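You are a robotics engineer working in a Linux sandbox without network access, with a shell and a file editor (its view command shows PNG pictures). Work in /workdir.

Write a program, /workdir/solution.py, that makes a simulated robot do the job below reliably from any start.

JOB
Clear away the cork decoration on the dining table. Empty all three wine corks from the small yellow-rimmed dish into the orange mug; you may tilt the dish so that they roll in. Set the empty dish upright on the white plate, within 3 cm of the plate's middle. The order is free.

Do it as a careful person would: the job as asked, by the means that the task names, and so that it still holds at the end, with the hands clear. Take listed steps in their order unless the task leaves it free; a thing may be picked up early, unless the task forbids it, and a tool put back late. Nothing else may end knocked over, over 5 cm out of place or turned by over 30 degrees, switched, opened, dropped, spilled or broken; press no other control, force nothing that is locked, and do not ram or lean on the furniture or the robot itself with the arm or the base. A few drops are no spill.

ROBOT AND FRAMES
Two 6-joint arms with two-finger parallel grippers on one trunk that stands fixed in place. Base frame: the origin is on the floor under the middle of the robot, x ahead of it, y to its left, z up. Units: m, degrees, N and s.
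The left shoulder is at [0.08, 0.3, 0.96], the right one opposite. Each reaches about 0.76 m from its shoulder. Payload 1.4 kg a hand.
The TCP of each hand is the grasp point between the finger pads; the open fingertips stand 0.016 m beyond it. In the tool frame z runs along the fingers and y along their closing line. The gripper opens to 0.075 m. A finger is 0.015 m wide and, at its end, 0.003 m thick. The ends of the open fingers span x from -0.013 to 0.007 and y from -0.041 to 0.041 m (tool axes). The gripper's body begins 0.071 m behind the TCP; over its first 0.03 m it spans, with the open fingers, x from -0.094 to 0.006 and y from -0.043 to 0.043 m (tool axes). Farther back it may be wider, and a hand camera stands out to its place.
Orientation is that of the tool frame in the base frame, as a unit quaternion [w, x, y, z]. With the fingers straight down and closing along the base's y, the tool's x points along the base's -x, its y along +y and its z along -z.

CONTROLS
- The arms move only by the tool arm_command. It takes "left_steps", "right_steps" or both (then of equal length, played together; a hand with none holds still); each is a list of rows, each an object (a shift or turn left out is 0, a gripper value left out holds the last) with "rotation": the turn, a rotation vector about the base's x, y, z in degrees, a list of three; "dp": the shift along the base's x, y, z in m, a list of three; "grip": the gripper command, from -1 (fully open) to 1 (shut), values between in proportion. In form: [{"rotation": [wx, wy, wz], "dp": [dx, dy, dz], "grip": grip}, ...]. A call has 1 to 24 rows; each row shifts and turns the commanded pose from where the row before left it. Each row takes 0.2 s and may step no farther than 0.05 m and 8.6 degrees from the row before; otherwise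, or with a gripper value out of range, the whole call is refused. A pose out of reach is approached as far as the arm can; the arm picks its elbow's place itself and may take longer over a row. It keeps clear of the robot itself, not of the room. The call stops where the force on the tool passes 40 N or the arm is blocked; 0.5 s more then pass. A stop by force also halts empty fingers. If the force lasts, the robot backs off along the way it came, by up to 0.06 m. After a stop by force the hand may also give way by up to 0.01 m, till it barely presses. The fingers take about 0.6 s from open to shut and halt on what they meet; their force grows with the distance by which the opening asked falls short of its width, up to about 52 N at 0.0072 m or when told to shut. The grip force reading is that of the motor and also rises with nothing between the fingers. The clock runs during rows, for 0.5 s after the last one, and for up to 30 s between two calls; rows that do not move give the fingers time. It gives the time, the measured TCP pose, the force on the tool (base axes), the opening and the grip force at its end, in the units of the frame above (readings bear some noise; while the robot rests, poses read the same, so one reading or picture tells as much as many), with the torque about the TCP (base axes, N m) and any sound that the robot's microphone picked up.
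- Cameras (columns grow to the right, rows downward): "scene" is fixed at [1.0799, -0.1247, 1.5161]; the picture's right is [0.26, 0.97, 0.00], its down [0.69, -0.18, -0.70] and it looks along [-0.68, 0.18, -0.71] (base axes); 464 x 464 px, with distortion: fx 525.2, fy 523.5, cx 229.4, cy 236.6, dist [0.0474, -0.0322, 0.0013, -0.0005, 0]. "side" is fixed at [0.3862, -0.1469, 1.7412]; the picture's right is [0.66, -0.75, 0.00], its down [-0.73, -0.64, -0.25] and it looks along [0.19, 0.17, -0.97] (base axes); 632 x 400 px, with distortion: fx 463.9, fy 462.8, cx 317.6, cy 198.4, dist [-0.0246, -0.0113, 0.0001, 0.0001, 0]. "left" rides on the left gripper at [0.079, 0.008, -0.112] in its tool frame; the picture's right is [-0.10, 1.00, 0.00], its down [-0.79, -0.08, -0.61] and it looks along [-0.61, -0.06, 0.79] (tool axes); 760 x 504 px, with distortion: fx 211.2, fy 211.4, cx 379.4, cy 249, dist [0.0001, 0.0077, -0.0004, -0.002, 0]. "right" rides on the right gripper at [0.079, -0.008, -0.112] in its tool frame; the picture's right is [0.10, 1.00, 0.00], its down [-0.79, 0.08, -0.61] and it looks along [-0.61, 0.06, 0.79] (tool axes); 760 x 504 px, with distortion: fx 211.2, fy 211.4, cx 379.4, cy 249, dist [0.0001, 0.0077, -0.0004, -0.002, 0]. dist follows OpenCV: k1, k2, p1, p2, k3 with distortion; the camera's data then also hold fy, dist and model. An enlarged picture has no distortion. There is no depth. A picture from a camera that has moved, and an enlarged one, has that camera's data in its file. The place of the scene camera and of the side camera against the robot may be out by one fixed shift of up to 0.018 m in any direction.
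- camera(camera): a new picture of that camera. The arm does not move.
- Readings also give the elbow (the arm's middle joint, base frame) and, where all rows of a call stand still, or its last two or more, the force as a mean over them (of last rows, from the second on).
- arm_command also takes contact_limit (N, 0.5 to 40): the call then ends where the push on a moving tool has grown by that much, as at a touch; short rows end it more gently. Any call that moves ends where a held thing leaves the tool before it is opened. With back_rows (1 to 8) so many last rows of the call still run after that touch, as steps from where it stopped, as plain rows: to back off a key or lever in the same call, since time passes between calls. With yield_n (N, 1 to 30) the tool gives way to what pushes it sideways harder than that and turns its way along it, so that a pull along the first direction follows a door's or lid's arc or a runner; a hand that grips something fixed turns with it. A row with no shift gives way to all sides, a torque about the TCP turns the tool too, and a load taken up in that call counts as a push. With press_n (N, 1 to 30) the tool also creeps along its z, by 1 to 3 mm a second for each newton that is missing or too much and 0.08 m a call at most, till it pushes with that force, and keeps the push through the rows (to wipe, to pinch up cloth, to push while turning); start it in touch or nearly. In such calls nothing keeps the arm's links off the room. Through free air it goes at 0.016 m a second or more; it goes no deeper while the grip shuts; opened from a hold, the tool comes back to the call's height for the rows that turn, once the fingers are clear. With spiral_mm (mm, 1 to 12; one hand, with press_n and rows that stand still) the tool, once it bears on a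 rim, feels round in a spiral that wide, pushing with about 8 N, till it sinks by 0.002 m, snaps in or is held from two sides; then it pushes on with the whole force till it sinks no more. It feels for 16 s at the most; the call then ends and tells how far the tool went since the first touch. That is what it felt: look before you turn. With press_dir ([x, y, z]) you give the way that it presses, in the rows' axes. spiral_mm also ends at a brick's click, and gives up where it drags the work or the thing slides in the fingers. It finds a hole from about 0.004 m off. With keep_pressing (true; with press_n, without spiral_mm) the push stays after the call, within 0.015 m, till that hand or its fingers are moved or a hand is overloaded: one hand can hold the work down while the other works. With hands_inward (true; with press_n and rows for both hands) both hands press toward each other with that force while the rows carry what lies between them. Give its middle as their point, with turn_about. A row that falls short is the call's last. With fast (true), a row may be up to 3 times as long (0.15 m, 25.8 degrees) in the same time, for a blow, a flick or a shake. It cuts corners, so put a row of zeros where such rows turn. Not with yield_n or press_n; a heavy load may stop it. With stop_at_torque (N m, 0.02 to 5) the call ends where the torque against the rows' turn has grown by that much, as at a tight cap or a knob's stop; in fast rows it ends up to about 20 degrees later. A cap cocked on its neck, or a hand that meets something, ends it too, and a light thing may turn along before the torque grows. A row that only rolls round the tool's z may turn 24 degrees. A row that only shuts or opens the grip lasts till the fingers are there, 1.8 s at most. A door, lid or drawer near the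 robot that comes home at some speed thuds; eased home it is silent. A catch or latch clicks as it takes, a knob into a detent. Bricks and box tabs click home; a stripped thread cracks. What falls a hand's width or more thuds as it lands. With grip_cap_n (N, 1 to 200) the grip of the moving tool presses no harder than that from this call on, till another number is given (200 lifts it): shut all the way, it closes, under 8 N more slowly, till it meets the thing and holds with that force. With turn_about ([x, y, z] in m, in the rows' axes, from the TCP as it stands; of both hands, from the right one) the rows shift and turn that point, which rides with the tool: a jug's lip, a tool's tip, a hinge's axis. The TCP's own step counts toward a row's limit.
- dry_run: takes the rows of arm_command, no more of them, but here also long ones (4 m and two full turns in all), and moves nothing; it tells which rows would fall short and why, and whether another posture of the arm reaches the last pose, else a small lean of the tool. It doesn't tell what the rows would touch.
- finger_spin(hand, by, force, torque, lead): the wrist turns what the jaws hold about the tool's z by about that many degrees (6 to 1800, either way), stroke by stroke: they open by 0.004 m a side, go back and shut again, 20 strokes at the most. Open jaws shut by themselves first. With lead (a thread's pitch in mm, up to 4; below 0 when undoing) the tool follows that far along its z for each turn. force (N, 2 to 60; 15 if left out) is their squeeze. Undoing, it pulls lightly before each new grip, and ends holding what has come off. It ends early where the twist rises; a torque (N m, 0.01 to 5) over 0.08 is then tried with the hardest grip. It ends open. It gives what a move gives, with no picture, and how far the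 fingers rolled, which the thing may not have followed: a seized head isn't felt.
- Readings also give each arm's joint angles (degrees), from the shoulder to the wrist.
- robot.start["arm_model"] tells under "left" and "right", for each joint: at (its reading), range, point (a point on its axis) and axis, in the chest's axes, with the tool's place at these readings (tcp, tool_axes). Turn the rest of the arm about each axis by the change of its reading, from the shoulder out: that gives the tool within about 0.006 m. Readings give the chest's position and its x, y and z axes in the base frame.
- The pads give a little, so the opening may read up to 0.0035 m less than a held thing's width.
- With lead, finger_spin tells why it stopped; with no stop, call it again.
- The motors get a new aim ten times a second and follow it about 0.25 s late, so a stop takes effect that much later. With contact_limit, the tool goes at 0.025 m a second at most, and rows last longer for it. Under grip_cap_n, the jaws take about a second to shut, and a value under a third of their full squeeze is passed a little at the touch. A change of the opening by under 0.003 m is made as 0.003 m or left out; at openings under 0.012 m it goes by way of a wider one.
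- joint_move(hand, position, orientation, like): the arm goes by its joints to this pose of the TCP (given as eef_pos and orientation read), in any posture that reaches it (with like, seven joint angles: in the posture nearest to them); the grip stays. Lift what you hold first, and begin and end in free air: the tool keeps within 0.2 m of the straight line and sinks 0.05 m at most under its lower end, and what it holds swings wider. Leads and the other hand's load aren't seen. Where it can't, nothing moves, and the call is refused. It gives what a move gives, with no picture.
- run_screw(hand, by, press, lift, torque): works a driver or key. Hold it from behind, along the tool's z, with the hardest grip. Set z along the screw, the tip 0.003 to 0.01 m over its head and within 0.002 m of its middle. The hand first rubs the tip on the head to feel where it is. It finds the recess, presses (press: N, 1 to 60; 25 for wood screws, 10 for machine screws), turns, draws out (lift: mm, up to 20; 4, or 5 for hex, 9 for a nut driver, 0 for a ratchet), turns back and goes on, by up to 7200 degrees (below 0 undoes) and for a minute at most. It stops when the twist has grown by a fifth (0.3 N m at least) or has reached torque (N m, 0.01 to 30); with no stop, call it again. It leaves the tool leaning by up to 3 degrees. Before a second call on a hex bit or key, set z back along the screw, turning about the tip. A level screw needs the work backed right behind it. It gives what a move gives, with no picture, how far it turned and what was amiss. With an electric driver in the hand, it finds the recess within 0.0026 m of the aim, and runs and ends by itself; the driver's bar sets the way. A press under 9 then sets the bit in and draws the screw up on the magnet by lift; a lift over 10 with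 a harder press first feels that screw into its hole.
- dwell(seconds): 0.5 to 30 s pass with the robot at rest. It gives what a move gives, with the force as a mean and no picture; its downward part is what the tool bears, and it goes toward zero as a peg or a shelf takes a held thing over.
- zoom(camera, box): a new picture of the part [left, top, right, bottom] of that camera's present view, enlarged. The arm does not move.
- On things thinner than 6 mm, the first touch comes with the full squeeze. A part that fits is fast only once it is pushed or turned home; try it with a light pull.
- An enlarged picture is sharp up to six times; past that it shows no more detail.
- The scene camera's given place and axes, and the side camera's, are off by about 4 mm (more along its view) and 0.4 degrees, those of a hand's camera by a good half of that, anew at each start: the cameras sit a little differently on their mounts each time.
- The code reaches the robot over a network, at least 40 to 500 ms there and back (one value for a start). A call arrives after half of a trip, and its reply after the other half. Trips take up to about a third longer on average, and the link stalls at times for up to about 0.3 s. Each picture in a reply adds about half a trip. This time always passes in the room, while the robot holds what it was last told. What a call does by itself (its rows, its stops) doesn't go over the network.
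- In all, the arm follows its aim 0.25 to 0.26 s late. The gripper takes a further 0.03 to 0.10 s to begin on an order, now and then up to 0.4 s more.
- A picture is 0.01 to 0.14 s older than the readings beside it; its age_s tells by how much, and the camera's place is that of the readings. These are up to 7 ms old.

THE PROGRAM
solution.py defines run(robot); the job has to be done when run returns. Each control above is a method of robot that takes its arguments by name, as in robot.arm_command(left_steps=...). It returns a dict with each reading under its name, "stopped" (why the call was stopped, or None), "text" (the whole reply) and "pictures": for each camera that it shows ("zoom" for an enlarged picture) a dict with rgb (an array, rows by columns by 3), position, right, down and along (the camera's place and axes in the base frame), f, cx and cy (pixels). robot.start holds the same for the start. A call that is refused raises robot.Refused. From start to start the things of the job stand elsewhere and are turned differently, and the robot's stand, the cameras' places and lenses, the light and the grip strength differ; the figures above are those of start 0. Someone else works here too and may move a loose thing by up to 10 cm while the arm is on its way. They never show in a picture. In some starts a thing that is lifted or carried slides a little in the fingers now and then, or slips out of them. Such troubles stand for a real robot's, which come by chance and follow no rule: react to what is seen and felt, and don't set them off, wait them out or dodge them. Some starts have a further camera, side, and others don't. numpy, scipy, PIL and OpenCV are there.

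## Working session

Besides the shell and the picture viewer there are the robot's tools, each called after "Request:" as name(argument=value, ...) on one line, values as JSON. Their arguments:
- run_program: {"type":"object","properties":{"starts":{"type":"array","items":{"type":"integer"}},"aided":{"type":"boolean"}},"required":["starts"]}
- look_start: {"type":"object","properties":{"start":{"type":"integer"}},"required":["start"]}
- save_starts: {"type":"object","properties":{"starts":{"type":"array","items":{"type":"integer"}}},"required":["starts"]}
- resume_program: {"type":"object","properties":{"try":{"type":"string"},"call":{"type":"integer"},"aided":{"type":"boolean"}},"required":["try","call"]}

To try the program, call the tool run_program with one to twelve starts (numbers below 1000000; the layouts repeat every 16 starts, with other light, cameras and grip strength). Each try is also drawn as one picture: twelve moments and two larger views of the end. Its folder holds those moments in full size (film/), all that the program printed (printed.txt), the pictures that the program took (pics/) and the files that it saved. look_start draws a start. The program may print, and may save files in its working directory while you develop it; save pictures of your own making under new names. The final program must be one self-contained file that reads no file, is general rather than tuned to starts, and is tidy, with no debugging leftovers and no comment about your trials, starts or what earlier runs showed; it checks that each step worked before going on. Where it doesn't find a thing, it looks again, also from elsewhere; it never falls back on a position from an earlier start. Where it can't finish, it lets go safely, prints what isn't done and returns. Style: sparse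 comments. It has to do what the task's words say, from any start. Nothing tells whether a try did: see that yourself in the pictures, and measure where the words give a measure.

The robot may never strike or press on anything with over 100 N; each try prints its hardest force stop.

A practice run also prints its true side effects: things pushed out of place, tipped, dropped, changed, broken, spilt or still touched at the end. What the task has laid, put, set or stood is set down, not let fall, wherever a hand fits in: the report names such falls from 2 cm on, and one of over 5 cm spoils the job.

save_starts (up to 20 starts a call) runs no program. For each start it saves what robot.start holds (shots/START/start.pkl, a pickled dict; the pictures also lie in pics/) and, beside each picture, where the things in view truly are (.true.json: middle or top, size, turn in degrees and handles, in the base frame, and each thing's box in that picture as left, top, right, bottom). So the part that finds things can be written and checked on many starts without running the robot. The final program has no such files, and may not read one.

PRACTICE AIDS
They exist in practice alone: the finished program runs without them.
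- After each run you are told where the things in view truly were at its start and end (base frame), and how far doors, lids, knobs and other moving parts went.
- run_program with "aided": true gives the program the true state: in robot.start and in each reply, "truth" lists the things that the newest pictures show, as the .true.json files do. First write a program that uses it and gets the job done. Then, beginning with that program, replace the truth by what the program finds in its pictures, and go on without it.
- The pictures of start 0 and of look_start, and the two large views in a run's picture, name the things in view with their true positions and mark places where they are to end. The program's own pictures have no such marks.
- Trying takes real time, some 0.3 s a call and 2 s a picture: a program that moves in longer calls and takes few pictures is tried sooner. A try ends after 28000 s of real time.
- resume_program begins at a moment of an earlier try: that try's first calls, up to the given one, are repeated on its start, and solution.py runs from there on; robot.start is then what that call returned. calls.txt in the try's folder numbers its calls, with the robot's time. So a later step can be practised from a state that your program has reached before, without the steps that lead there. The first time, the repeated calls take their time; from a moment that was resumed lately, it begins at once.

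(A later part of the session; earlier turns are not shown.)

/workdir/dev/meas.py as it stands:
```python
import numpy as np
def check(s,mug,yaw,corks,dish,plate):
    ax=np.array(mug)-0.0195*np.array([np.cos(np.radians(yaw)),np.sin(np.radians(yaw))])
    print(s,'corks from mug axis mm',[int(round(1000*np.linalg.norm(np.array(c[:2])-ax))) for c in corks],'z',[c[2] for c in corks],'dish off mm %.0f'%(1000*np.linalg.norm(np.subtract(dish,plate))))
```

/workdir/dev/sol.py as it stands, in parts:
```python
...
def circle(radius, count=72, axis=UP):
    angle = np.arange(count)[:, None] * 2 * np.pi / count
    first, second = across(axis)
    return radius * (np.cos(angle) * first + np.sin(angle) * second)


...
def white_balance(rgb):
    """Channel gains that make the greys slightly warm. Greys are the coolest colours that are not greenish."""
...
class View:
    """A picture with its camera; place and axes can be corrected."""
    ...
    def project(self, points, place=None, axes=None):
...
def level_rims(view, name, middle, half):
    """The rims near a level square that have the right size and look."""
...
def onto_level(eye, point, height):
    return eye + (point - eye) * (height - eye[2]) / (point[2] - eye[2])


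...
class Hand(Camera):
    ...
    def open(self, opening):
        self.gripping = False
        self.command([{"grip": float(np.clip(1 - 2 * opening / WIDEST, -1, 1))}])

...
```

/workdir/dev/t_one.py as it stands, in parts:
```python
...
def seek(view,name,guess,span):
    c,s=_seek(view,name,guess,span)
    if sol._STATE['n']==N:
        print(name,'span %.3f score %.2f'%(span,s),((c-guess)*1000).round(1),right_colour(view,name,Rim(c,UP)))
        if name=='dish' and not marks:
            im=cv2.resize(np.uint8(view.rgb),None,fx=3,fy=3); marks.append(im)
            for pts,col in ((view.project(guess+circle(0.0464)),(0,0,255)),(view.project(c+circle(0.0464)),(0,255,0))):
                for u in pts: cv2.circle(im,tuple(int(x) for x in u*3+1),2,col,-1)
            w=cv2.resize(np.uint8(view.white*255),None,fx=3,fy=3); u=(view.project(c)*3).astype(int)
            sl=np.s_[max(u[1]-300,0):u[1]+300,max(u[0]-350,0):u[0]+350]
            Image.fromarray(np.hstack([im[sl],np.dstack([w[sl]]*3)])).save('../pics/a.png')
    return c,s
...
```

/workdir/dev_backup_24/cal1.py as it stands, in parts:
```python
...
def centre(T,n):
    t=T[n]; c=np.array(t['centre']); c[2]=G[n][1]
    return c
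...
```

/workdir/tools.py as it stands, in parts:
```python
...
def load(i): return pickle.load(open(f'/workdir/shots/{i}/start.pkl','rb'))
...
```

Request:
run_program(starts=[310000,321121,332242,343363,354484,365605,376726,387847,398968,410089,421210,432331])

```text
start 310000: the program ran to its end; ended at 212 s after 197 calls; force stops 0; side effects: none; picture: runs/028_start310000/film.png
truly, at the start (base frame, m): wine cork middle [0.51, 0.025, 0.768], turned 43.0 degrees; mug middle [0.595, -0.195, 0.795], turned -156.0 degrees; wine cork middle [0.533, 0.004, 0.786], turned 53.0 degrees; wine cork middle [0.531, 0.035, 0.772], turned 43.0 degrees; small dish middle [0.516, 0.021, 0.765], turned 45.0 degrees; side plate middle [0.699, 0.166, 0.762], turned 45.0 degrees; tumbler middle [0.484, 0.223, 0.8], turned 45.0 degrees; spoon middle [0.42, 0.336, 0.752], turned -135.0 degrees
truly, at the end (base frame, m): wine cork middle [0.602, -0.169, 0.777], turned -37.0 degrees; mug middle [0.595, -0.195, 0.795], turned -156.0 degrees; wine cork middle [0.61, -0.208, 0.777], turned -2.0 degrees; wine cork middle [0.624, -0.185, 0.777], turned 48.0 degrees; small dish middle [0.701, 0.166, 0.77], turned 75.0 degrees; side plate middle [0.699, 0.166, 0.762], turned 45.0 degrees; tumbler middle [0.484, 0.223, 0.8], turned 45.0 degrees; spoon middle [0.42, 0.336, 0.752], turned -135.0 degrees; dinner plate middle [0.537, 0.452, 0.762], turned 45.0 degrees
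truly, parts that move: nutcracker lever turns from 0 (shut) to 60 (open) degrees: 0.1 at the start, 0.1 to 0.1 on the way, 0.1 at the end

start 321121: the program ran to its end; ended at 240 s after 246 calls; force stops 0; side effects: none; picture: runs/028_start321121/film.png
truly, at the start (base frame, m): wine cork middle [0.475, 0.06, 0.768], turned 43.0 degrees; mug middle [0.498, -0.113, 0.795], turned 156.0 degrees; wine cork middle [0.498, 0.039, 0.786], turned 53.0 degrees; wine cork middle [0.496, 0.071, 0.772], turned 43.0 degrees; small dish middle [0.481, 0.056, 0.765], turned 45.0 degrees; side plate middle [0.588, 0.197, 0.762], turned 48.0 degrees; tumbler middle [0.449, 0.258, 0.8], turned 45.0 degrees; spoon middle [0.385, 0.372, 0.752], turned -135.0 degrees
truly, at the end (base frame, m): wine cork middle [0.5, -0.125, 0.781], turned 33.0 degrees; mug middle [0.498, -0.113, 0.795], turned 156.0 degrees; wine cork middle [0.521, -0.113, 0.767], turned -10.0 degrees; wine cork middle [0.529, -0.116, 0.788], turned 16.0 degrees; small dish middle [0.589, 0.199, 0.77], turned 45.0 degrees; side plate middle [0.588, 0.197, 0.762], turned 48.0 degrees; tumbler middle [0.449, 0.258, 0.8], turned 45.0 degrees; spoon middle [0.385, 0.372, 0.752], turned -135.0 degrees; dinner plate middle [0.502, 0.488, 0.762], turned 45.0 degrees
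truly, parts that move: nutcracker lever turns from 0 (shut) to 60 (open) degrees: 0.1 at the start, 0.1 to 0.1 on the way, 0.1 at the end
Setback: the dish has moved

start 332242: the program ran to its end; ended at 307 s after 291 calls; force stops 0; side effects: none; picture: runs/028_start332242/film.png
truly, at the start (base frame, m): wine cork middle [0.475, 0.061, 0.768], turned 43.0 degrees; mug middle [0.549, -0.044, 0.795], turned -157.0 degrees; wine cork middle [0.498, 0.039, 0.786], turned 53.0 degrees; wine cork middle [0.496, 0.071, 0.772], turned 43.0 degrees; small dish middle [0.481, 0.057, 0.765], turned 45.0 degrees; side plate middle [0.653, 0.235, 0.762], turned 127.0 degrees; tumbler middle [0.449, 0.258, 0.8], turned 45.0 degrees; spoon middle [0.385, 0.372, 0.752], turned -135.0 degrees
truly, at the end (base frame, m): wine cork middle [0.618, -0.035, 0.777], turned -113.0 degrees; mug middle [0.602, -0.055, 0.795], turned -158.0 degrees; wine cork middle [0.609, -0.058, 0.767], turned 45.0 degrees; wine cork middle [0.633, -0.053, 0.791], turned -11.0 degrees; small dish middle [0.656, 0.237, 0.77], turned 36.0 degrees; side plate middle [0.653, 0.235, 0.762], turned 127.0 degrees; tumbler middle [0.449, 0.258, 0.8], turned 45.0 degrees; spoon middle [0.385, 0.372, 0.752], turned -135.0 degrees; dinner plate middle [0.502, 0.488, 0.762], turned 45.0 degrees
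truly, parts that move: nutcracker lever turns from 0 (shut) to 60 (open) degrees: 0.1 at the start, 0.1 to 0.1 on the way, 0.1 at the end
Setback: the mug has moved

start 343363: the program ran to its end; ended at 234 s after 211 calls; force stops 0; side effects: none; picture: runs/028_start343363/film.png
truly, at the start (base frame, m): wine cork middle [0.475, 0.061, 0.768], turned 43.0 degrees; mug middle [0.57, -0.108, 0.795], turned 133.0 degrees; wine cork middle [0.498, 0.039, 0.786], turned 53.0 degrees; wine cork middle [0.496, 0.071, 0.772], turned 43.0 degrees; small dish middle [0.481, 0.057, 0.765], turned 45.0 degrees; side plate middle [0.636, 0.221, 0.762], turned 146.0 degrees; tumbler middle [0.449, 0.258, 0.8], turned 45.0 degrees; spoon middle [0.385, 0.372, 0.752], turned -135.0 degrees
truly, at the end (base frame, m): wine cork middle [0.58, -0.108, 0.81], turned -67.0 degrees; mug middle [0.57, -0.108, 0.795], turned 133.0 degrees; wine cork middle [0.566, -0.135, 0.777], turned -58.0 degrees; wine cork middle [0.592, -0.117, 0.78], turned 14.0 degrees; small dish middle [0.64, 0.222, 0.77], turned 57.0 degrees; side plate middle [0.636, 0.221, 0.762], turned 146.0 degrees; tumbler middle [0.449, 0.258, 0.8], turned 45.0 degrees; spoon middle [0.385, 0.372, 0.752], turned -135.0 degrees; dinner plate middle [0.502, 0.488, 0.762], turned 45.0 degrees
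truly, parts that move: nutcracker lever turns from 0 (shut) to 60 (open) degrees: 0.1 at the start, 0.1 to 0.1 on the way, 0.1 at the end

start 354484: the program ran to its end; ended at 281 s after 258 calls; force stops 0; side effects: none; picture: runs/028_start354484/film.png
truly, at the start (base frame, m): wine cork middle [0.475, 0.061, 0.768], turned 43.0 degrees; mug middle [0.404, -0.047, 0.795], turned 126.0 degrees; wine cork middle [0.498, 0.039, 0.786], turned 53.0 degrees; wine cork middle [0.496, 0.071, 0.772], turned 43.0 degrees; small dish middle [0.481, 0.057, 0.765], turned 45.0 degrees; side plate middle [0.642, 0.229, 0.762], turned 148.0 degrees; tumbler middle [0.449, 0.258, 0.8], turned 45.0 degrees; spoon middle [0.385, 0.372, 0.752], turned -135.0 degrees; dinner plate middle [0.502, 0.488, 0.762], turned 45.0 degrees
truly, at the end (base frame, m): wine cork middle [0.417, -0.065, 0.785], turned 39.0 degrees; mug middle [0.404, -0.047, 0.795], turned 126.0 degrees; wine cork middle [0.403, -0.069, 0.767], turned 35.0 degrees; wine cork middle [0.424, -0.053, 0.767], turned 43.0 degrees; small dish middle [0.644, 0.23, 0.77], turned 51.0 degrees; side plate middle [0.642, 0.229, 0.762], turned 148.0 degrees; tumbler middle [0.449, 0.258, 0.8], turned 45.0 degrees; spoon middle [0.385, 0.372, 0.752], turned -135.0 degrees; dinner plate middle [0.502, 0.488, 0.762], turned 45.0 degrees
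truly, parts that move: nutcracker lever turns from 0 (shut) to 60 (open) degrees: 0.1 at the start, 0.1 to 0.1 on the way, 0.1 at the end

start 365605: the program ran to its end; ended at 235 s after 201 calls; force stops 0; side effects: none; picture: runs/028_start365605/film.png
truly, at the start (base frame, m): wine cork middle [0.475, 0.131, 0.768], turned 43.0 degrees; mug middle [0.436, -0.011, 0.795], turned -83.0 degrees; wine cork middle [0.498, 0.11, 0.786], turned 53.0 degrees; wine cork middle [0.496, 0.142, 0.772], turned 43.0 degrees; small dish middle [0.481, 0.127, 0.765], turned 45.0 degrees; side plate middle [0.656, 0.305, 0.762], turned 122.0 degrees; tumbler middle [0.449, 0.329, 0.8], turned 45.0 degrees; spoon middle [0.385, 0.443, 0.752], turned -135.0 degrees
truly, at the end (base frame, m): wine cork middle [0.437, 0.016, 0.783], turned -53.0 degrees; mug middle [0.436, -0.011, 0.795], turned -83.0 degrees; wine cork middle [0.423, 0.005, 0.767], turned 24.0 degrees; wine cork middle [0.455, 0.004, 0.777], turned -46.0 degrees; small dish middle [0.66, 0.306, 0.77], turned 58.0 degrees; side plate middle [0.656, 0.305, 0.762], turned 122.0 degrees; tumbler middle [0.449, 0.329, 0.8], turned 45.0 degrees; spoon middle [0.385, 0.443, 0.752], turned -135.0 degrees
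truly, parts that move: nutcracker lever turns from 0 (shut) to 60 (open) degrees: 0.1 at the start, 0.1 to 0.1 on the way, 0.1 at the end

start 376726: the program ran to its end; ended at 268 s after 198 calls; force stops 0; side effects: none; picture: runs/028_start376726/film.png
truly, at the start (base frame, m): wine cork middle [0.545, -0.01, 0.768], turned 43.0 degrees; mug middle [0.622, -0.184, 0.795], turned 79.0 degrees; wine cork middle [0.569, -0.031, 0.786], turned 53.0 degrees; wine cork middle [0.567, 0.0, 0.772], turned 43.0 degrees; small dish middle [0.552, -0.014, 0.765], turned 45.0 degrees; side plate middle [0.709, 0.152, 0.762], turned 146.0 degrees; tumbler middle [0.52, 0.187, 0.8], turned 45.0 degrees; spoon middle [0.455, 0.301, 0.752], turned -135.0 degrees
truly, at the end (base frame, m): wine cork middle [0.605, -0.203, 0.809], turned -5.0 degrees; mug middle [0.622, -0.184, 0.795], turned 79.0 degrees; wine cork middle [0.61, -0.206, 0.777], turned -50.0 degrees; wine cork middle [0.633, -0.204, 0.779], turned -35.0 degrees; small dish middle [0.716, 0.153, 0.77], turned 49.0 degrees; side plate middle [0.709, 0.153, 0.762], turned 146.0 degrees; tumbler middle [0.52, 0.187, 0.8], turned 45.0 degrees; spoon middle [0.455, 0.301, 0.752], turned -135.0 degrees; dinner plate middle [0.573, 0.417, 0.762], turned 45.0 degrees
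truly, parts that move: nutcracker lever turns from 0 (shut) to 60 (open) degrees: 0.1 at the start, 0.1 to 0.1 on the way, 0.1 at the end

start 387847: the program ran to its end; ended at 313 s after 291 calls; force stops 0; side effects: none; picture: runs/028_start387847/film.png
truly, at the start (base frame, m): wine cork middle [0.51, 0.096, 0.768], turned 43.0 degrees; mug middle [0.487, -0.044, 0.795], turned -55.0 degrees; wine cork middle [0.533, 0.075, 0.786], turned 53.0 degrees; wine cork middle [0.531, 0.106, 0.772], turned 43.0 degrees; small dish middle [0.516, 0.092, 0.765], turned 45.0 degrees; side plate middle [0.652, 0.253, 0.762], turned 134.0 degrees; tumbler middle [0.484, 0.293, 0.8], turned 45.0 degrees; spoon middle [0.42, 0.407, 0.752], turned -135.0 degrees
truly, at the end (base frame, m): wine cork middle [0.468, -0.036, 0.767], turned 51.0 degrees; mug middle [0.487, -0.044, 0.795], turned -55.0 degrees; wine cork middle [0.484, -0.016, 0.767], turned -121.0 degrees; wine cork middle [0.477, -0.027, 0.786], turned 55.0 degrees; small dish middle [0.65, 0.256, 0.77], turned 52.0 degrees; side plate middle [0.652, 0.253, 0.762], turned 134.0 degrees; tumbler middle [0.484, 0.293, 0.8], turned 45.0 degrees; spoon middle [0.42, 0.407, 0.752], turned -135.0 degrees; dinner plate middle [0.537, 0.523, 0.762], turned 45.0 degrees
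truly, parts that move: nutcracker lever turns from 0 (shut) to 60 (open) degrees: 0.1 at the start, 0.1 to 0.1 on the way, 0.1 at the end
Setback: the mug has moved

start 398968: the program ran to its end; ended at 250 s after 208 calls; force stops 0; side effects: none; picture: runs/028_start398968/film.png
truly, at the start (base frame, m): wine cork middle [0.439, 0.096, 0.768], turned 43.0 degrees; mug middle [0.511, -0.06, 0.795], turned 126.0 degrees; wine cork middle [0.463, 0.075, 0.786], turned 53.0 degrees; wine cork middle [0.461, 0.106, 0.772], turned 43.0 degrees; small dish middle [0.446, 0.092, 0.765], turned 45.0 degrees; side plate middle [0.594, 0.221, 0.762], turned -49.0 degrees; tumbler middle [0.414, 0.293, 0.8], turned 45.0 degrees; spoon middle [0.349, 0.407, 0.752], turned -135.0 degrees; dinner plate middle [0.467, 0.523, 0.762], turned 45.0 degrees
truly, at the end (base frame, m): wine cork middle [0.522, -0.081, 0.788], turned -64.0 degrees; mug middle [0.511, -0.06, 0.795], turned 126.0 degrees; wine cork middle [0.531, -0.084, 0.767], turned 135.0 degrees; wine cork middle [0.508, -0.063, 0.778], turned 59.0 degrees; small dish middle [0.596, 0.221, 0.77], turned 41.0 degrees; side plate middle [0.594, 0.221, 0.762], turned -49.0 degrees; tumbler middle [0.414, 0.293, 0.8], turned 45.0 degrees; spoon middle [0.349, 0.407, 0.752], turned -135.0 degrees; dinner plate middle [0.467, 0.523, 0.762], turned 45.0 degrees; nutcracker lever middle [0.809, 0.139, 0.925], turned to 0.1 degrees (shut 0.0, open 60.0)
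truly, parts that move: nutcracker lever turns from 0 (shut) to 60 (open) degrees: 0.1 at the start, 0.1 to 0.1 on the way, 0.1 at the end

start 410089: the program ran to its end; ended at 301 s after 268 calls; force stops 0; side effects: none; picture: runs/028_start410089/film.png
truly, at the start (base frame, m): wine cork middle [0.51, 0.025, 0.768], turned 43.0 degrees; mug middle [0.574, -0.179, 0.795], turned 54.0 degrees; wine cork middle [0.533, 0.004, 0.786], turned 53.0 degrees; wine cork middle [0.531, 0.036, 0.772], turned 43.0 degrees; small dish middle [0.516, 0.021, 0.765], turned 45.0 degrees; side plate middle [0.636, 0.133, 0.762], turned 143.0 degrees; tumbler middle [0.484, 0.223, 0.8], turned 45.0 degrees; spoon middle [0.42, 0.337, 0.752], turned -135.0 degrees
truly, at the end (base frame, m): wine cork middle [0.555, -0.175, 0.777], turned -25.0 degrees; mug middle [0.574, -0.179, 0.795], turned 54.0 degrees; wine cork middle [0.558, -0.213, 0.777], turned 0.0 degrees; wine cork middle [0.581, -0.184, 0.777], turned 82.0 degrees; small dish middle [0.634, 0.136, 0.77], turned 48.0 degrees; side plate middle [0.636, 0.133, 0.762], turned 143.0 degrees; tumbler middle [0.484, 0.223, 0.8], turned 45.0 degrees; spoon middle [0.42, 0.337, 0.752], turned -135.0 degrees; dinner plate middle [0.537, 0.453, 0.762], turned 45.0 degrees
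truly, parts that move: nutcracker lever turns from 0 (shut) to 60 (open) degrees: 0.1 at the start, 0.1 to 0.1 on the way, 0.1 at the end

start 421210: the program ran to its end; ended at 219 s after 205 calls; force stops 0; side effects: none; picture: runs/028_start421210/film.png
truly, at the start (base frame, m): wine cork middle [0.51, 0.025, 0.768], turned 43.0 degrees; mug middle [0.587, -0.156, 0.795], turned 136.0 degrees; wine cork middle [0.533, 0.004, 0.786], turned 53.0 degrees; wine cork middle [0.531, 0.036, 0.772], turned 43.0 degrees; small dish middle [0.516, 0.021, 0.765], turned 45.0 degrees; side plate middle [0.675, 0.202, 0.762], turned -137.0 degrees; tumbler middle [0.484, 0.223, 0.8], turned 45.0 degrees; spoon middle [0.42, 0.337, 0.752], turned -135.0 degrees
truly, at the end (base frame, m): wine cork middle [0.615, -0.171, 0.786], turned 180.0 degrees; mug middle [0.587, -0.156, 0.795], turned 136.0 degrees; wine cork middle [0.579, -0.167, 0.777], turned 5.0 degrees; wine cork middle [0.602, -0.165, 0.767], turned -3.0 degrees; small dish middle [0.677, 0.203, 0.77], turned 33.0 degrees; side plate middle [0.675, 0.202, 0.762], turned -137.0 degrees; tumbler middle [0.484, 0.223, 0.8], turned 45.0 degrees; spoon middle [0.42, 0.337, 0.752], turned -135.0 degrees; dinner plate middle [0.537, 0.453, 0.762], turned 45.0 degrees
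truly, parts that move: nutcracker lever turns from 0 (shut) to 60 (open) degrees: 0.1 at the start, 0.1 to 0.1 on the way, 0.1 at the end

start 432331: the program ran to its end; ended at 210 s after 205 calls; force stops 0; side effects: none; picture: runs/028_start432331/film.png
truly, at the start (base frame, m): wine cork middle [0.475, 0.06, 0.768], turned 43.0 degrees; mug middle [0.583, -0.121, 0.795], turned 86.0 degrees; wine cork middle [0.498, 0.039, 0.786], turned 53.0 degrees; wine cork middle [0.496, 0.071, 0.772], turned 43.0 degrees; small dish middle [0.481, 0.056, 0.765], turned 45.0 degrees; side plate middle [0.59, 0.17, 0.762], turned -43.0 degrees; spoon middle [0.385, 0.372, 0.752], turned -135.0 degrees; dinner plate middle [0.502, 0.488, 0.762], turned 45.0 degrees; tumbler middle [0.449, 0.258, 0.8], turned 45.0 degrees
truly, at the end (base frame, m): wine cork middle [0.568, -0.134, 0.778], turned -48.0 degrees; mug middle [0.583, -0.121, 0.795], turned 86.0 degrees; wine cork middle [0.578, -0.16, 0.777], turned 4.0 degrees; wine cork middle [0.599, -0.127, 0.777], turned -18.0 degrees; small dish middle [0.593, 0.172, 0.77], turned 34.0 degrees; side plate middle [0.59, 0.17, 0.762], turned -43.0 degrees; tumbler middle [0.449, 0.258, 0.8], turned 45.0 degrees; spoon middle [0.385, 0.372, 0.752], turned -135.0 degrees; dinner plate middle [0.502, 0.488, 0.762], turned 45.0 degrees
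truly, parts that move: nutcracker lever turns from 0 (shut) to 60 (open) degrees: 0.1 at the start, 0.1 to 0.1 on the way, 0.1 at the end
```

```bash
cd /workdir/dev; python3 - <<'EOF'
from meas import check
check(310000,(0.595,-0.195),-156,[(0.602,-0.169,0.777),(0.61,-0.208,0.777),(0.624,-0.185,0.777)],(0.701,0.166),(0.699,0.166))
check(321121,(0.498,-0.113),156,[(0.5,-0.125,0.781),(0.521,-0.113,0.767),(0.529,-0.116,0.788)],(0.589,0.199),(0.588,0.197))
check(332242,(0.602,-0.055),-158,[(0.618,-0.035,0.777),(0.609,-0.058,0.767),(0.633,-0.053,0.791)],(0.656,0.237),(0.653,0.235))
check(343363,(0.57,-0.108),133,[(0.58,-0.108,0.81),(0.566,-0.135,0.777),(0.592,-0.117,0.78)],(0.64,0.222),(0.636,0.221))
check(354484,(0.404,-0.047),126,[(0.417,-0.065,0.785),(0.403,-0.069,0.767),(0.424,-0.053,0.767)],(0.644,0.23),(0.642,0.229))
check(365605,(0.436,-0.011),-83,[(0.437,0.016,0.783),(0.423,0.005,0.767),(0.455,0.004,0.777)],(0.66,0.306),(0.656,0.305))
check(376726,(0.622,-0.184),79,[(0.605,-0.203,0.809),(0.61,-0.206,0.777),(0.633,-0.204,0.779)],(0.716,0.153),(0.709,0.153))
check(387847,(0.487,-0.044),-55,[(0.468,-0.036,0.767),(0.484,-0.016,0.767),(0.477,-0.027,0.786)],(0.65,0.256),(0.652,0.253))
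check(398968,(0.511,-0.06),126,[(0.522,-0.081,0.788),(0.531,-0.084,0.767),(0.508,-0.063,0.778)],(0.596,0.221),(0.594,0.221))
check(410089,(0.574,-0.179),54,[(0.555,-0.175,0.777),(0.558,-0.213,0.777),(0.581,-0.184,0.777)],(0.634,0.136),(0.636,0.133))
check(421210,(0.587,-0.156),136,[(0.615,-0.171,0.786),(0.579,-0.167,0.777),(0.602,-0.165,0.767)],(0.677,0.203),(0.675,0.202))
check(432331,(0.583,-0.121),86,[(0.568,-0.134,0.778),(0.578,-0.16,0.777),(0.599,-0.127,0.777)],(0.593,0.172),(0.59,0.17))
EOF
cd ..; for s in 387847 332242 321121; do echo == $s; cut -c1-60 runs/028_start$s/calls.txt | awk '{printf "%s:%s ", $1, $0 ~ /zoom/ ? "z" : $0 ~ /camera/ ? "c" : "m"} END {print ""}' | cut -c1-1500; done; head -12 runs/028_start387847/calls.txt | cut -c1-200; cat dev/mugsheet.py
```

```text
310000 corks from mug axis mm [21, 21, 11] z [0.777, 0.777, 0.777] dish off mm 2
321121 corks from mug axis mm [16, 9, 14] z [0.781, 0.767, 0.788] dish off mm 2
332242 corks from mug axis mm [13, 15, 14] z [0.777, 0.767, 0.791] dish off mm 4
343363 corks from mug axis mm [15, 21, 10] z [0.81, 0.777, 0.78] dish off mm 4
354484 corks from mug axis mm [3, 14, 13] z [0.785, 0.767, 0.767] dish off mm 2
365605 corks from mug axis mm [8, 11, 22] z [0.783, 0.767, 0.777] dish off mm 4
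376726 corks from mug axis mm [13, 9, 15] z [0.809, 0.777, 0.779] dish off mm 7
387847 corks from mug axis mm [11, 15, 2] z [0.767, 0.767, 0.786] dish off mm 4
398968 corks from mug axis mm [5, 12, 19] z [0.788, 0.767, 0.778] dish off mm 2
410089 corks from mug axis mm [21, 19, 21] z [0.777, 0.777, 0.777] dish off mm 4
421210 corks from mug axis mm [14, 22, 5] z [0.786, 0.777, 0.767] dish off mm 2
432331 corks from mug axis mm [15, 20, 22] z [0.778, 0.777, 0.777] dish off mm 4
== 387847
1:m 2:m 3:m 4:c 5:z 6:z 7:z 8:z 9:c 10:c 11:c 12:z 13:z 14:z 15:z 16:m 17:m 18:m 19:c 20:c 21:c 22:m 23:m 24:m 25:m 26:m 27:m 28:c 29:c 30:c 31:m 32:m 33:m 34:m 35:m 36:m 37:m 38:m 39:m 40:m 41:m 42:c 43:c 44:c 45:m 46:m 47:m 48:m 49:m 50:m 51:m 52:m 53:c 54:m 55:m 56:m 57:m 58:m 59:c 60:c 61:c 62:m 63:m 64:m 65:m 66:m 67:m 68:c 69:c 70:c 71:c 72:z 73:z 74:z 75:z 76:m 77:m 78:m 79:c 80:c 81:c 82:m 83:m 84:m 85:m 86:c 87:c 88:m 89:m 90:m 91:m 92:m 93:m 94:m 95:m 96:m 97:m 98:c 99:c 100:c 101:c 102:z 103:z 104:z 105:z 106:m 107:m 108:m 109:c 110:c 111:c 112:m 113:m 114:m 115:m 116:m 117:m 118:m 119:m 120:c 121:c 122:c 123:m 124:m 125:m 126:m 127:m 128:m 129:m 130:m 131:c 132:c 133:c 134:m 135:m 136:m 137:m 138:m 139:m 140:c 141:m 142:m 143:m 144:m 145:m 146:c 147:c 148:c 149:m 150:m 151:m 152:m 153:m 154:c 155:c 156:c 157:c 158:z 159:z 160:z 161:z 162:m 163:m 164:m 165:c 166:c 167:c 168:m 169:m 170:m 171:m 172:m 173:c 174:c 175:c 176:m 177:m 178:m 179:m 180:m 181:m 182:m 183:m 184:m 185:m 186:c 187:c 188:c 189:m 190:m 191:m 192:m 193:m 194:m 195:m 196:c 197:m 198:m 199:m 200:m 201:m 202:c 203:c 204:c 205:m 206:m 207:m 208:m 209:m 210:m 211:c 212:c 213:c 214:c 215:z 216:z 217:z 218:z 219:m 220:m 221:m 222:c 223:c 224:c 225:m 226:m 227:m 228:m 229:m 230:c 231:c 232:c 233:m 234:m 235:m 236:m 237:m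 238:m 239:m 240:m 241:m 242:m 243:m 244:m 245:m 246:m 247:c 248:m 249:m 250:m 251:m 252:m 253:m 254:m 255:c 256:c 257:c 258:m 259:m 260:m 261:m 262:m 263:c 264:m 265:m 266:m 267:m 268:m 
== 332242
1:m 2:m 3:m 4:c 5:z 6:z 7:z 8:z 9:c 10:c 11:c 12:z 13:z 14:z 15:z 16:m 17:m 18:m 19:c 20:c 21:c 22:m 23:m 24:m 25:m 26:m 27:c 28:m 29:m 30:m 31:m 32:c 33:z 34:c 35:c 36:c 37:z 38:z 39:z 40:z 41:m 42:m 43:m 44:c 45:c 46:c 47:m 48:m 49:m 50:m 51:m 52:m 53:c 54:c 55:c 56:m 57:m 58:m 59:m 60:m 61:m 62:m 63:m 64:m 65:c 66:c 67:c 68:m 69:m 70:m 71:m 72:m 73:m 74:m 75:m 76:m 77:c 78:m 79:m 80:m 81:m 82:c 83:c 84:c 85:m 86:m 87:m 88:m 89:m 90:m 91:c 92:c 93:c 94:c 95:z 96:z 97:z 98:z 99:m 100:m 101:m 102:c 103:c 104:c 105:m 106:m 107:m 108:m 109:m 110:m 111:c 112:c 113:c 114:m 115:m 116:m 117:m 118:m 119:m 120:m 121:m 122:m 123:m 124:m 125:m 126:m 127:m 128:c 129:c 130:c 131:m 132:m 133:m 134:m 135:m 136:m 137:m 138:c 139:m 140:m 141:m 142:m 143:m 144:m 145:c 146:c 147:c 148:m 149:m 150:m 151:m 152:m 153:m 154:c 155:z 156:c 157:c 158:c 159:z 160:z 161:z 162:z 163:m 164:m 165:m 166:c 167:c 168:c 169:m 170:m 171:m 172:m 173:m 174:m 175:c 176:c 177:c 178:m 179:m 180:m 181:m 182:m 183:m 184:m 185:m 186:m 187:m 188:m 189:m 190:m 191:c 192:c 193:c 194:m 195:m 196:m 197:m 198:m 199:m 200:c 201:m 202:m 203:m 204:m 205:c 206:c 207:c 208:m 209:m 210:m 211:m 212:m 213:m 214:c 215:z 216:c 217:c 218:c 219:z 220:z 221:z 222:z 223:m 224:m 225:m 226:c 227:c 228:c 229:m 230:m 231:m 232:m 233:m 234:c 235:c 236:c 237:m 238:m 239:m 240:m 241:m 242:m 243:m 244:m 245:m 246:m 247:m 248:m 249:m 250:c 251:m 252:m 253:m 254:m 255:m 256:m 257:m 258:c 259:c 260:c 261:m 262:m 263:m 264:m 265:c 266:m 267:m 268:m 
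== 321121
1:m 2:m 3:c 4:z 5:z 6:z 7:z 8:c 9:c 10:c 11:z 12:z 13:z 14:z 15:m 16:m 17:m 18:c 19:c 20:c 21:m 22:m 23:m 24:m 25:m 26:m 27:c 28:c 29:c 30:m 31:m 32:m 33:m 34:m 35:m 36:m 37:m 38:m 39:m 40:c 41:c 42:c 43:m 44:m 45:m 46:m 47:m 48:m 49:m 50:m 51:c 52:m 53:m 54:m 55:m 56:m 57:c 58:c 59:c 60:m 61:m 62:m 63:m 64:m 65:m 66:c 67:z 68:c 69:c 70:c 71:z 72:z 73:z 74:z 75:m 76:m 77:m 78:c 79:c 80:c 81:m 82:m 83:m 84:m 85:m 86:c 87:c 88:c 89:m 90:m 91:m 92:m 93:m 94:m 95:m 96:m 97:m 98:m 99:m 100:m 101:m 102:m 103:c 104:c 105:c 106:m 107:m 108:m 109:m 110:m 111:m 112:m 113:c 114:m 115:m 116:m 117:m 118:m 119:c 120:c 121:c 122:m 123:m 124:m 125:m 126:m 127:m 128:c 129:z 130:c 131:c 132:c 133:z 134:z 135:z 136:z 137:m 138:m 139:m 140:c 141:c 142:c 143:m 144:m 145:m 146:m 147:m 148:m 149:c 150:m 151:m 152:m 153:m 154:m 155:m 156:m 157:m 158:m 159:m 160:c 161:z 162:c 163:c 164:c 165:z 166:z 167:z 168:z 169:z 170:z 171:z 172:z 173:z 174:z 175:z 176:z 177:m 178:m 179:m 180:c 181:c 182:c 183:m 184:m 185:m 186:m 187:m 188:m 189:c 190:c 191:c 192:m 193:m 194:m 195:m 196:m 197:m 198:m 199:m 200:m 201:m 202:m 203:m 204:m 205:c 206:m 207:m 208:m 209:m 210:m 211:m 212:m 213:m 214:c 215:c 216:c 217:m 218:m 219:m 220:c 221:m 222:m 223:m 224:m 225:m 226:m 227:c 228:m 229:m 230:m 231:m 232:m 233:m 234:m 235:m 236:m 237:m 238:c 239:z 240:c 241:c 242:c 243:z 244:z 245:z 246:z 
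1 1.1 s arm_command
2 3.6 s arm_command
3 5.8 s arm_command
4 5.9 s camera
5 6.2 s zoom
6 6.5 s zoom
7 6.8 s zoom
8 7.1 s zoom
9 7.3 s camera
10 7.6 s camera
11 7.9 s camera
12 8.3 s zoom
import sys,glob,os,json,cv2,numpy as np
sys.path.insert(0,'/workdir'); from tools import sheet
from PIL import Image
ims=[]
for run in sys.argv[1:]:
    P=sorted(glob.glob(f'/workdir/runs/{run}/pics/*.png')); kinds=[os.path.basename(p)[4:-4] for p in P]
    hand=lambda k: k in('left','right')
    idx=[i for i in range(4,len(P)-4) if hand(kinds[i]) and kinds[i-1]=='side' and kinds[i-2]=='scene' and hand(kinds[i-3]) and hand(kinds[i-4]) and kinds[i+1]=='scene']
    row=[]
    for i in idx[-3:]:
        for j in (i-3,):
            im=np.array(Image.open(P[j]).convert('RGB'))[90:310,270:490]; im=cv2.resize(im,(330,330),interpolation=cv2.INTER_CUBIC)
            cv2.putText(im,run[4:]+' '+os.path.basename(P[j])[:3],(3,16),0,0.55,(0,0,255),2); row.append(im)
    p=[p for p,k in zip(P,kinds) if k=='side'][-1]; im=np.array(Image.open(p).convert('RGB'))
    f=im.astype(float); m=((f[...,0]>170)&(f[...,2]<0.33*f[...,0])&(f[...,1]<0.62*f[...,0])).astype(np.uint8)
    s=cv2.boxFilter(m.astype(np.float32),-1,(45,45)); y,x=np.unravel_index(s.argmax(),s.shape)
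    row=(row+[np.zeros((330,330,3),np.uint8)]*3)[:3]+[cv2.resize(cv2.getRectSubPix(im,(110,110),(float(x),float(y))),(330,330),interpolation=cv2.INTER_CUBIC)]
    ims+=row
sheet(ims,4,'/workdir/pics/a.png',(330,330))
```

```bash
cd /workdir/dev; ls ../runs/028_start387847/pics | sed -n '1,400p' | grep png | tr '\n' ' ' | cut -c1-700; echo; cat > t_tmp.py <<'EOF'
import sol,json,glob; from sol import *
from PIL import Image
R='../runs/028_start387847/pics/'
def pic(n):
    d=json.load(open(R+n+'.json')); d['rgb']=np.array(Image.open(R+n+'.png').convert('RGB')); return d
print(list(pic('000_side').keys()))
g=white_balance(pic('000_side')['rgb'])
names=sorted(p.split('/')[-1][:-4] for p in glob.glob(R+'*_side.png'))
ims=[]
for n in names[1:9]:
    v=View(pic(n),g); out=[]
    for r in level_rims(v,'mug',np.array([0.476,-0.028,0.84]),0.13): out.append((r.centre.round(3).tolist(),round(r.share,2),onto_level(v.place,r.centre,0.84).round(3).tolist()))
    print(n,out)
    u=v.project(np.array([0.476,-0.028,0.84])); im=cv2.getRectSubPix(pic(n)['rgb'],(170,170),(float(u[0]),float(u[1]))); im=cv2.resize(im,(340,340),interpolation=cv2.INTER_CUBIC)
    for c,_,_ in out:
        for q in (v.project(np.array(c)+circle(0.035,24))-u)*2+170: cv2.circle(im,(int(q[0]),int(q[1])),1,(0,0,255),-1)
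    cv2.putText(im,n,(3,16),0,0.6,(0,255,0),2); ims.append(im)
Image.fromarray(np.vstack([np.hstack(ims[:4]),np.hstack(ims[4:])])).save('../pics/a.png')
EOF
python3 t_tmp.py
```

```text
000_left.png 000_right.png 000_scene.png 000_side.png 005_scene.png 006_zoom.png 007_zoom.png 008_zoom.png 009_zoom.png 010_side.png 011_right.png 012_left.png 013_zoom.png 014_zoom.png 015_zoom.png 016_zoom.png 021_scene.png 022_side.png 023_left.png 031_scene.png 032_side.png 033_left.png 048_scene.png 049_side.png 050_left.png 060_left.png 067_scene.png 068_side.png 069_left.png 078_scene.png 079_side.png 080_right.png 081_left.png 082_zoom.png 083_zoom.png 084_zoom.png 085_zoom.png 090_scene.png 091_side.png 092_left.png 098_scene.png 099_side.png 112_scene.png 113_side.png 114_right.png 115_left.png 116_zoom.png 117_zoom.png 118_zoom.png 119_zoom.png 124_scene.png 125_side.png 126_left.

['position', 'right', 'down', 'along', 'f', 'cx', 'cy', 'fy', 'dist', 'model', 'age_s', 'rgb']
010_side [([0.485, -0.044, 0.845], np.float64(1.0), [0.484, -0.045, 0.84])]
022_side []
032_side []
049_side [([0.484, -0.046, 0.838], np.float64(0.67), [0.484, -0.045, 0.84])]
068_side []
079_side [([0.484, -0.047, 0.835], np.float64(0.81), [0.484, -0.046, 0.84])]
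091_side []
099_side []
```

View /workdir/pics/a.png

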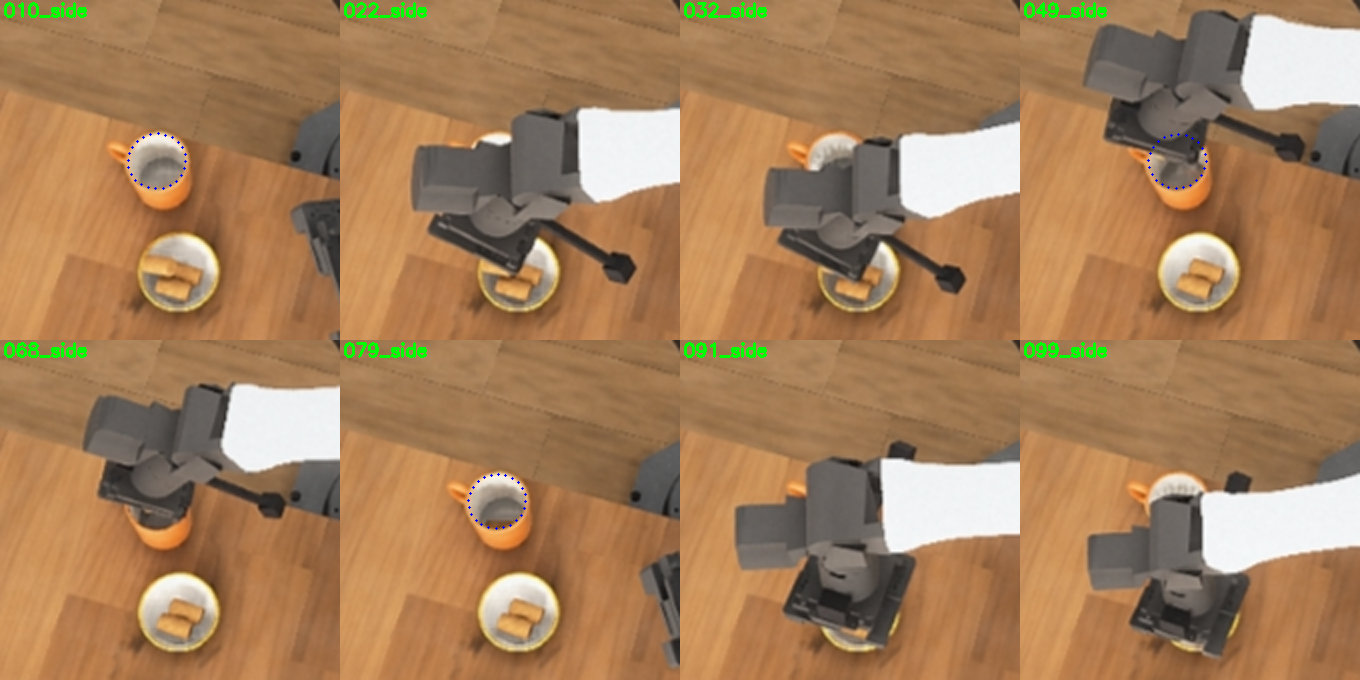

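```bash
cd /workdir/dev; cat > t_tmp.py <<'EOF'
import sol,json,glob; from sol import *
from PIL import Image
R='../runs/028_start387847/pics/'
def pic(n):
    d=json.load(open(R+n+'.json')); d['rgb']=np.array(Image.open(R+n+'.png').convert('RGB')); return d
rnd=np.random.default_rng(0); ims=[]
for n,m in (('098_scene',None),('099_side',None)):
    g=white_balance(pic('000_'+n[4:])['rgb']); v=View(pic(n),g); out=[]
    for k in range(30):
        c=np.array([0.48,-0.035,0.84])+rnd.normal(0,0.005,3)
        for r in level_rims(v,'mug',c,0.13): out.append((r.centre.round(3).tolist(),round(r.share,2),onto_level(v.place,r.centre,0.84).round(3).tolist()))
    print(n,len(out)); [print('  ',o) for o in out[:7]]
    u=v.project(np.array([0.476,-0.028,0.84])); im=cv2.resize(cv2.getRectSubPix(pic(n)['rgb'],(200,200),(float(u[0]),float(u[1]))),(600,600),interpolation=cv2.INTER_CUBIC)
    for c,_,_ in out:
        for q in (v.project(np.array(c)+circle(0.035,24))-u)*3+300: cv2.circle(im,(int(q[0]),int(q[1])),1,(0,0,255),-1)
    ims.append(im)
Image.fromarray(np.hstack(ims)).save('../pics/a.png')
EOF
python3 t_tmp.py
```

```text
098_scene 30
   ([0.484, -0.04, 0.846], np.float64(0.85), [0.483, -0.037, 0.84])
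   ([0.484, -0.04, 0.846], np.float64(0.85), [0.483, -0.037, 0.84])
   ([0.484, -0.04, 0.845], np.float64(0.82), [0.483, -0.037, 0.84])
   ([0.484, -0.04, 0.845], np.float64(0.83), [0.483, -0.037, 0.84])
   ([0.484, -0.04, 0.845], np.float64(0.83), [0.483, -0.037, 0.84])
   ([0.484, -0.04, 0.845], np.float64(0.83), [0.483, -0.037, 0.84])
   ([0.484, -0.04, 0.846], np.float64(0.85), [0.483, -0.037, 0.84])
099_side 13
   ([0.581, 0.001, 0.885], np.float64(0.51), [0.583, -0.013, 0.84])
   ([0.581, 0.0, 0.885], np.float64(0.51), [0.583, -0.013, 0.84])
   ([0.581, 0.0, 0.885], np.float64(0.51), [0.583, -0.013, 0.84])
   ([0.582, -0.0, 0.882], np.float64(0.51), [0.583, -0.013, 0.84])
   ([0.582, -0.001, 0.881], np.float64(0.51), [0.583, -0.013, 0.84])
   ([0.581, 0.001, 0.885], np.float64(0.51), [0.583, -0.013, 0.84])
   ([0.581, 0.001, 0.885], np.float64(0.51), [0.583, -0.013, 0.84])
```

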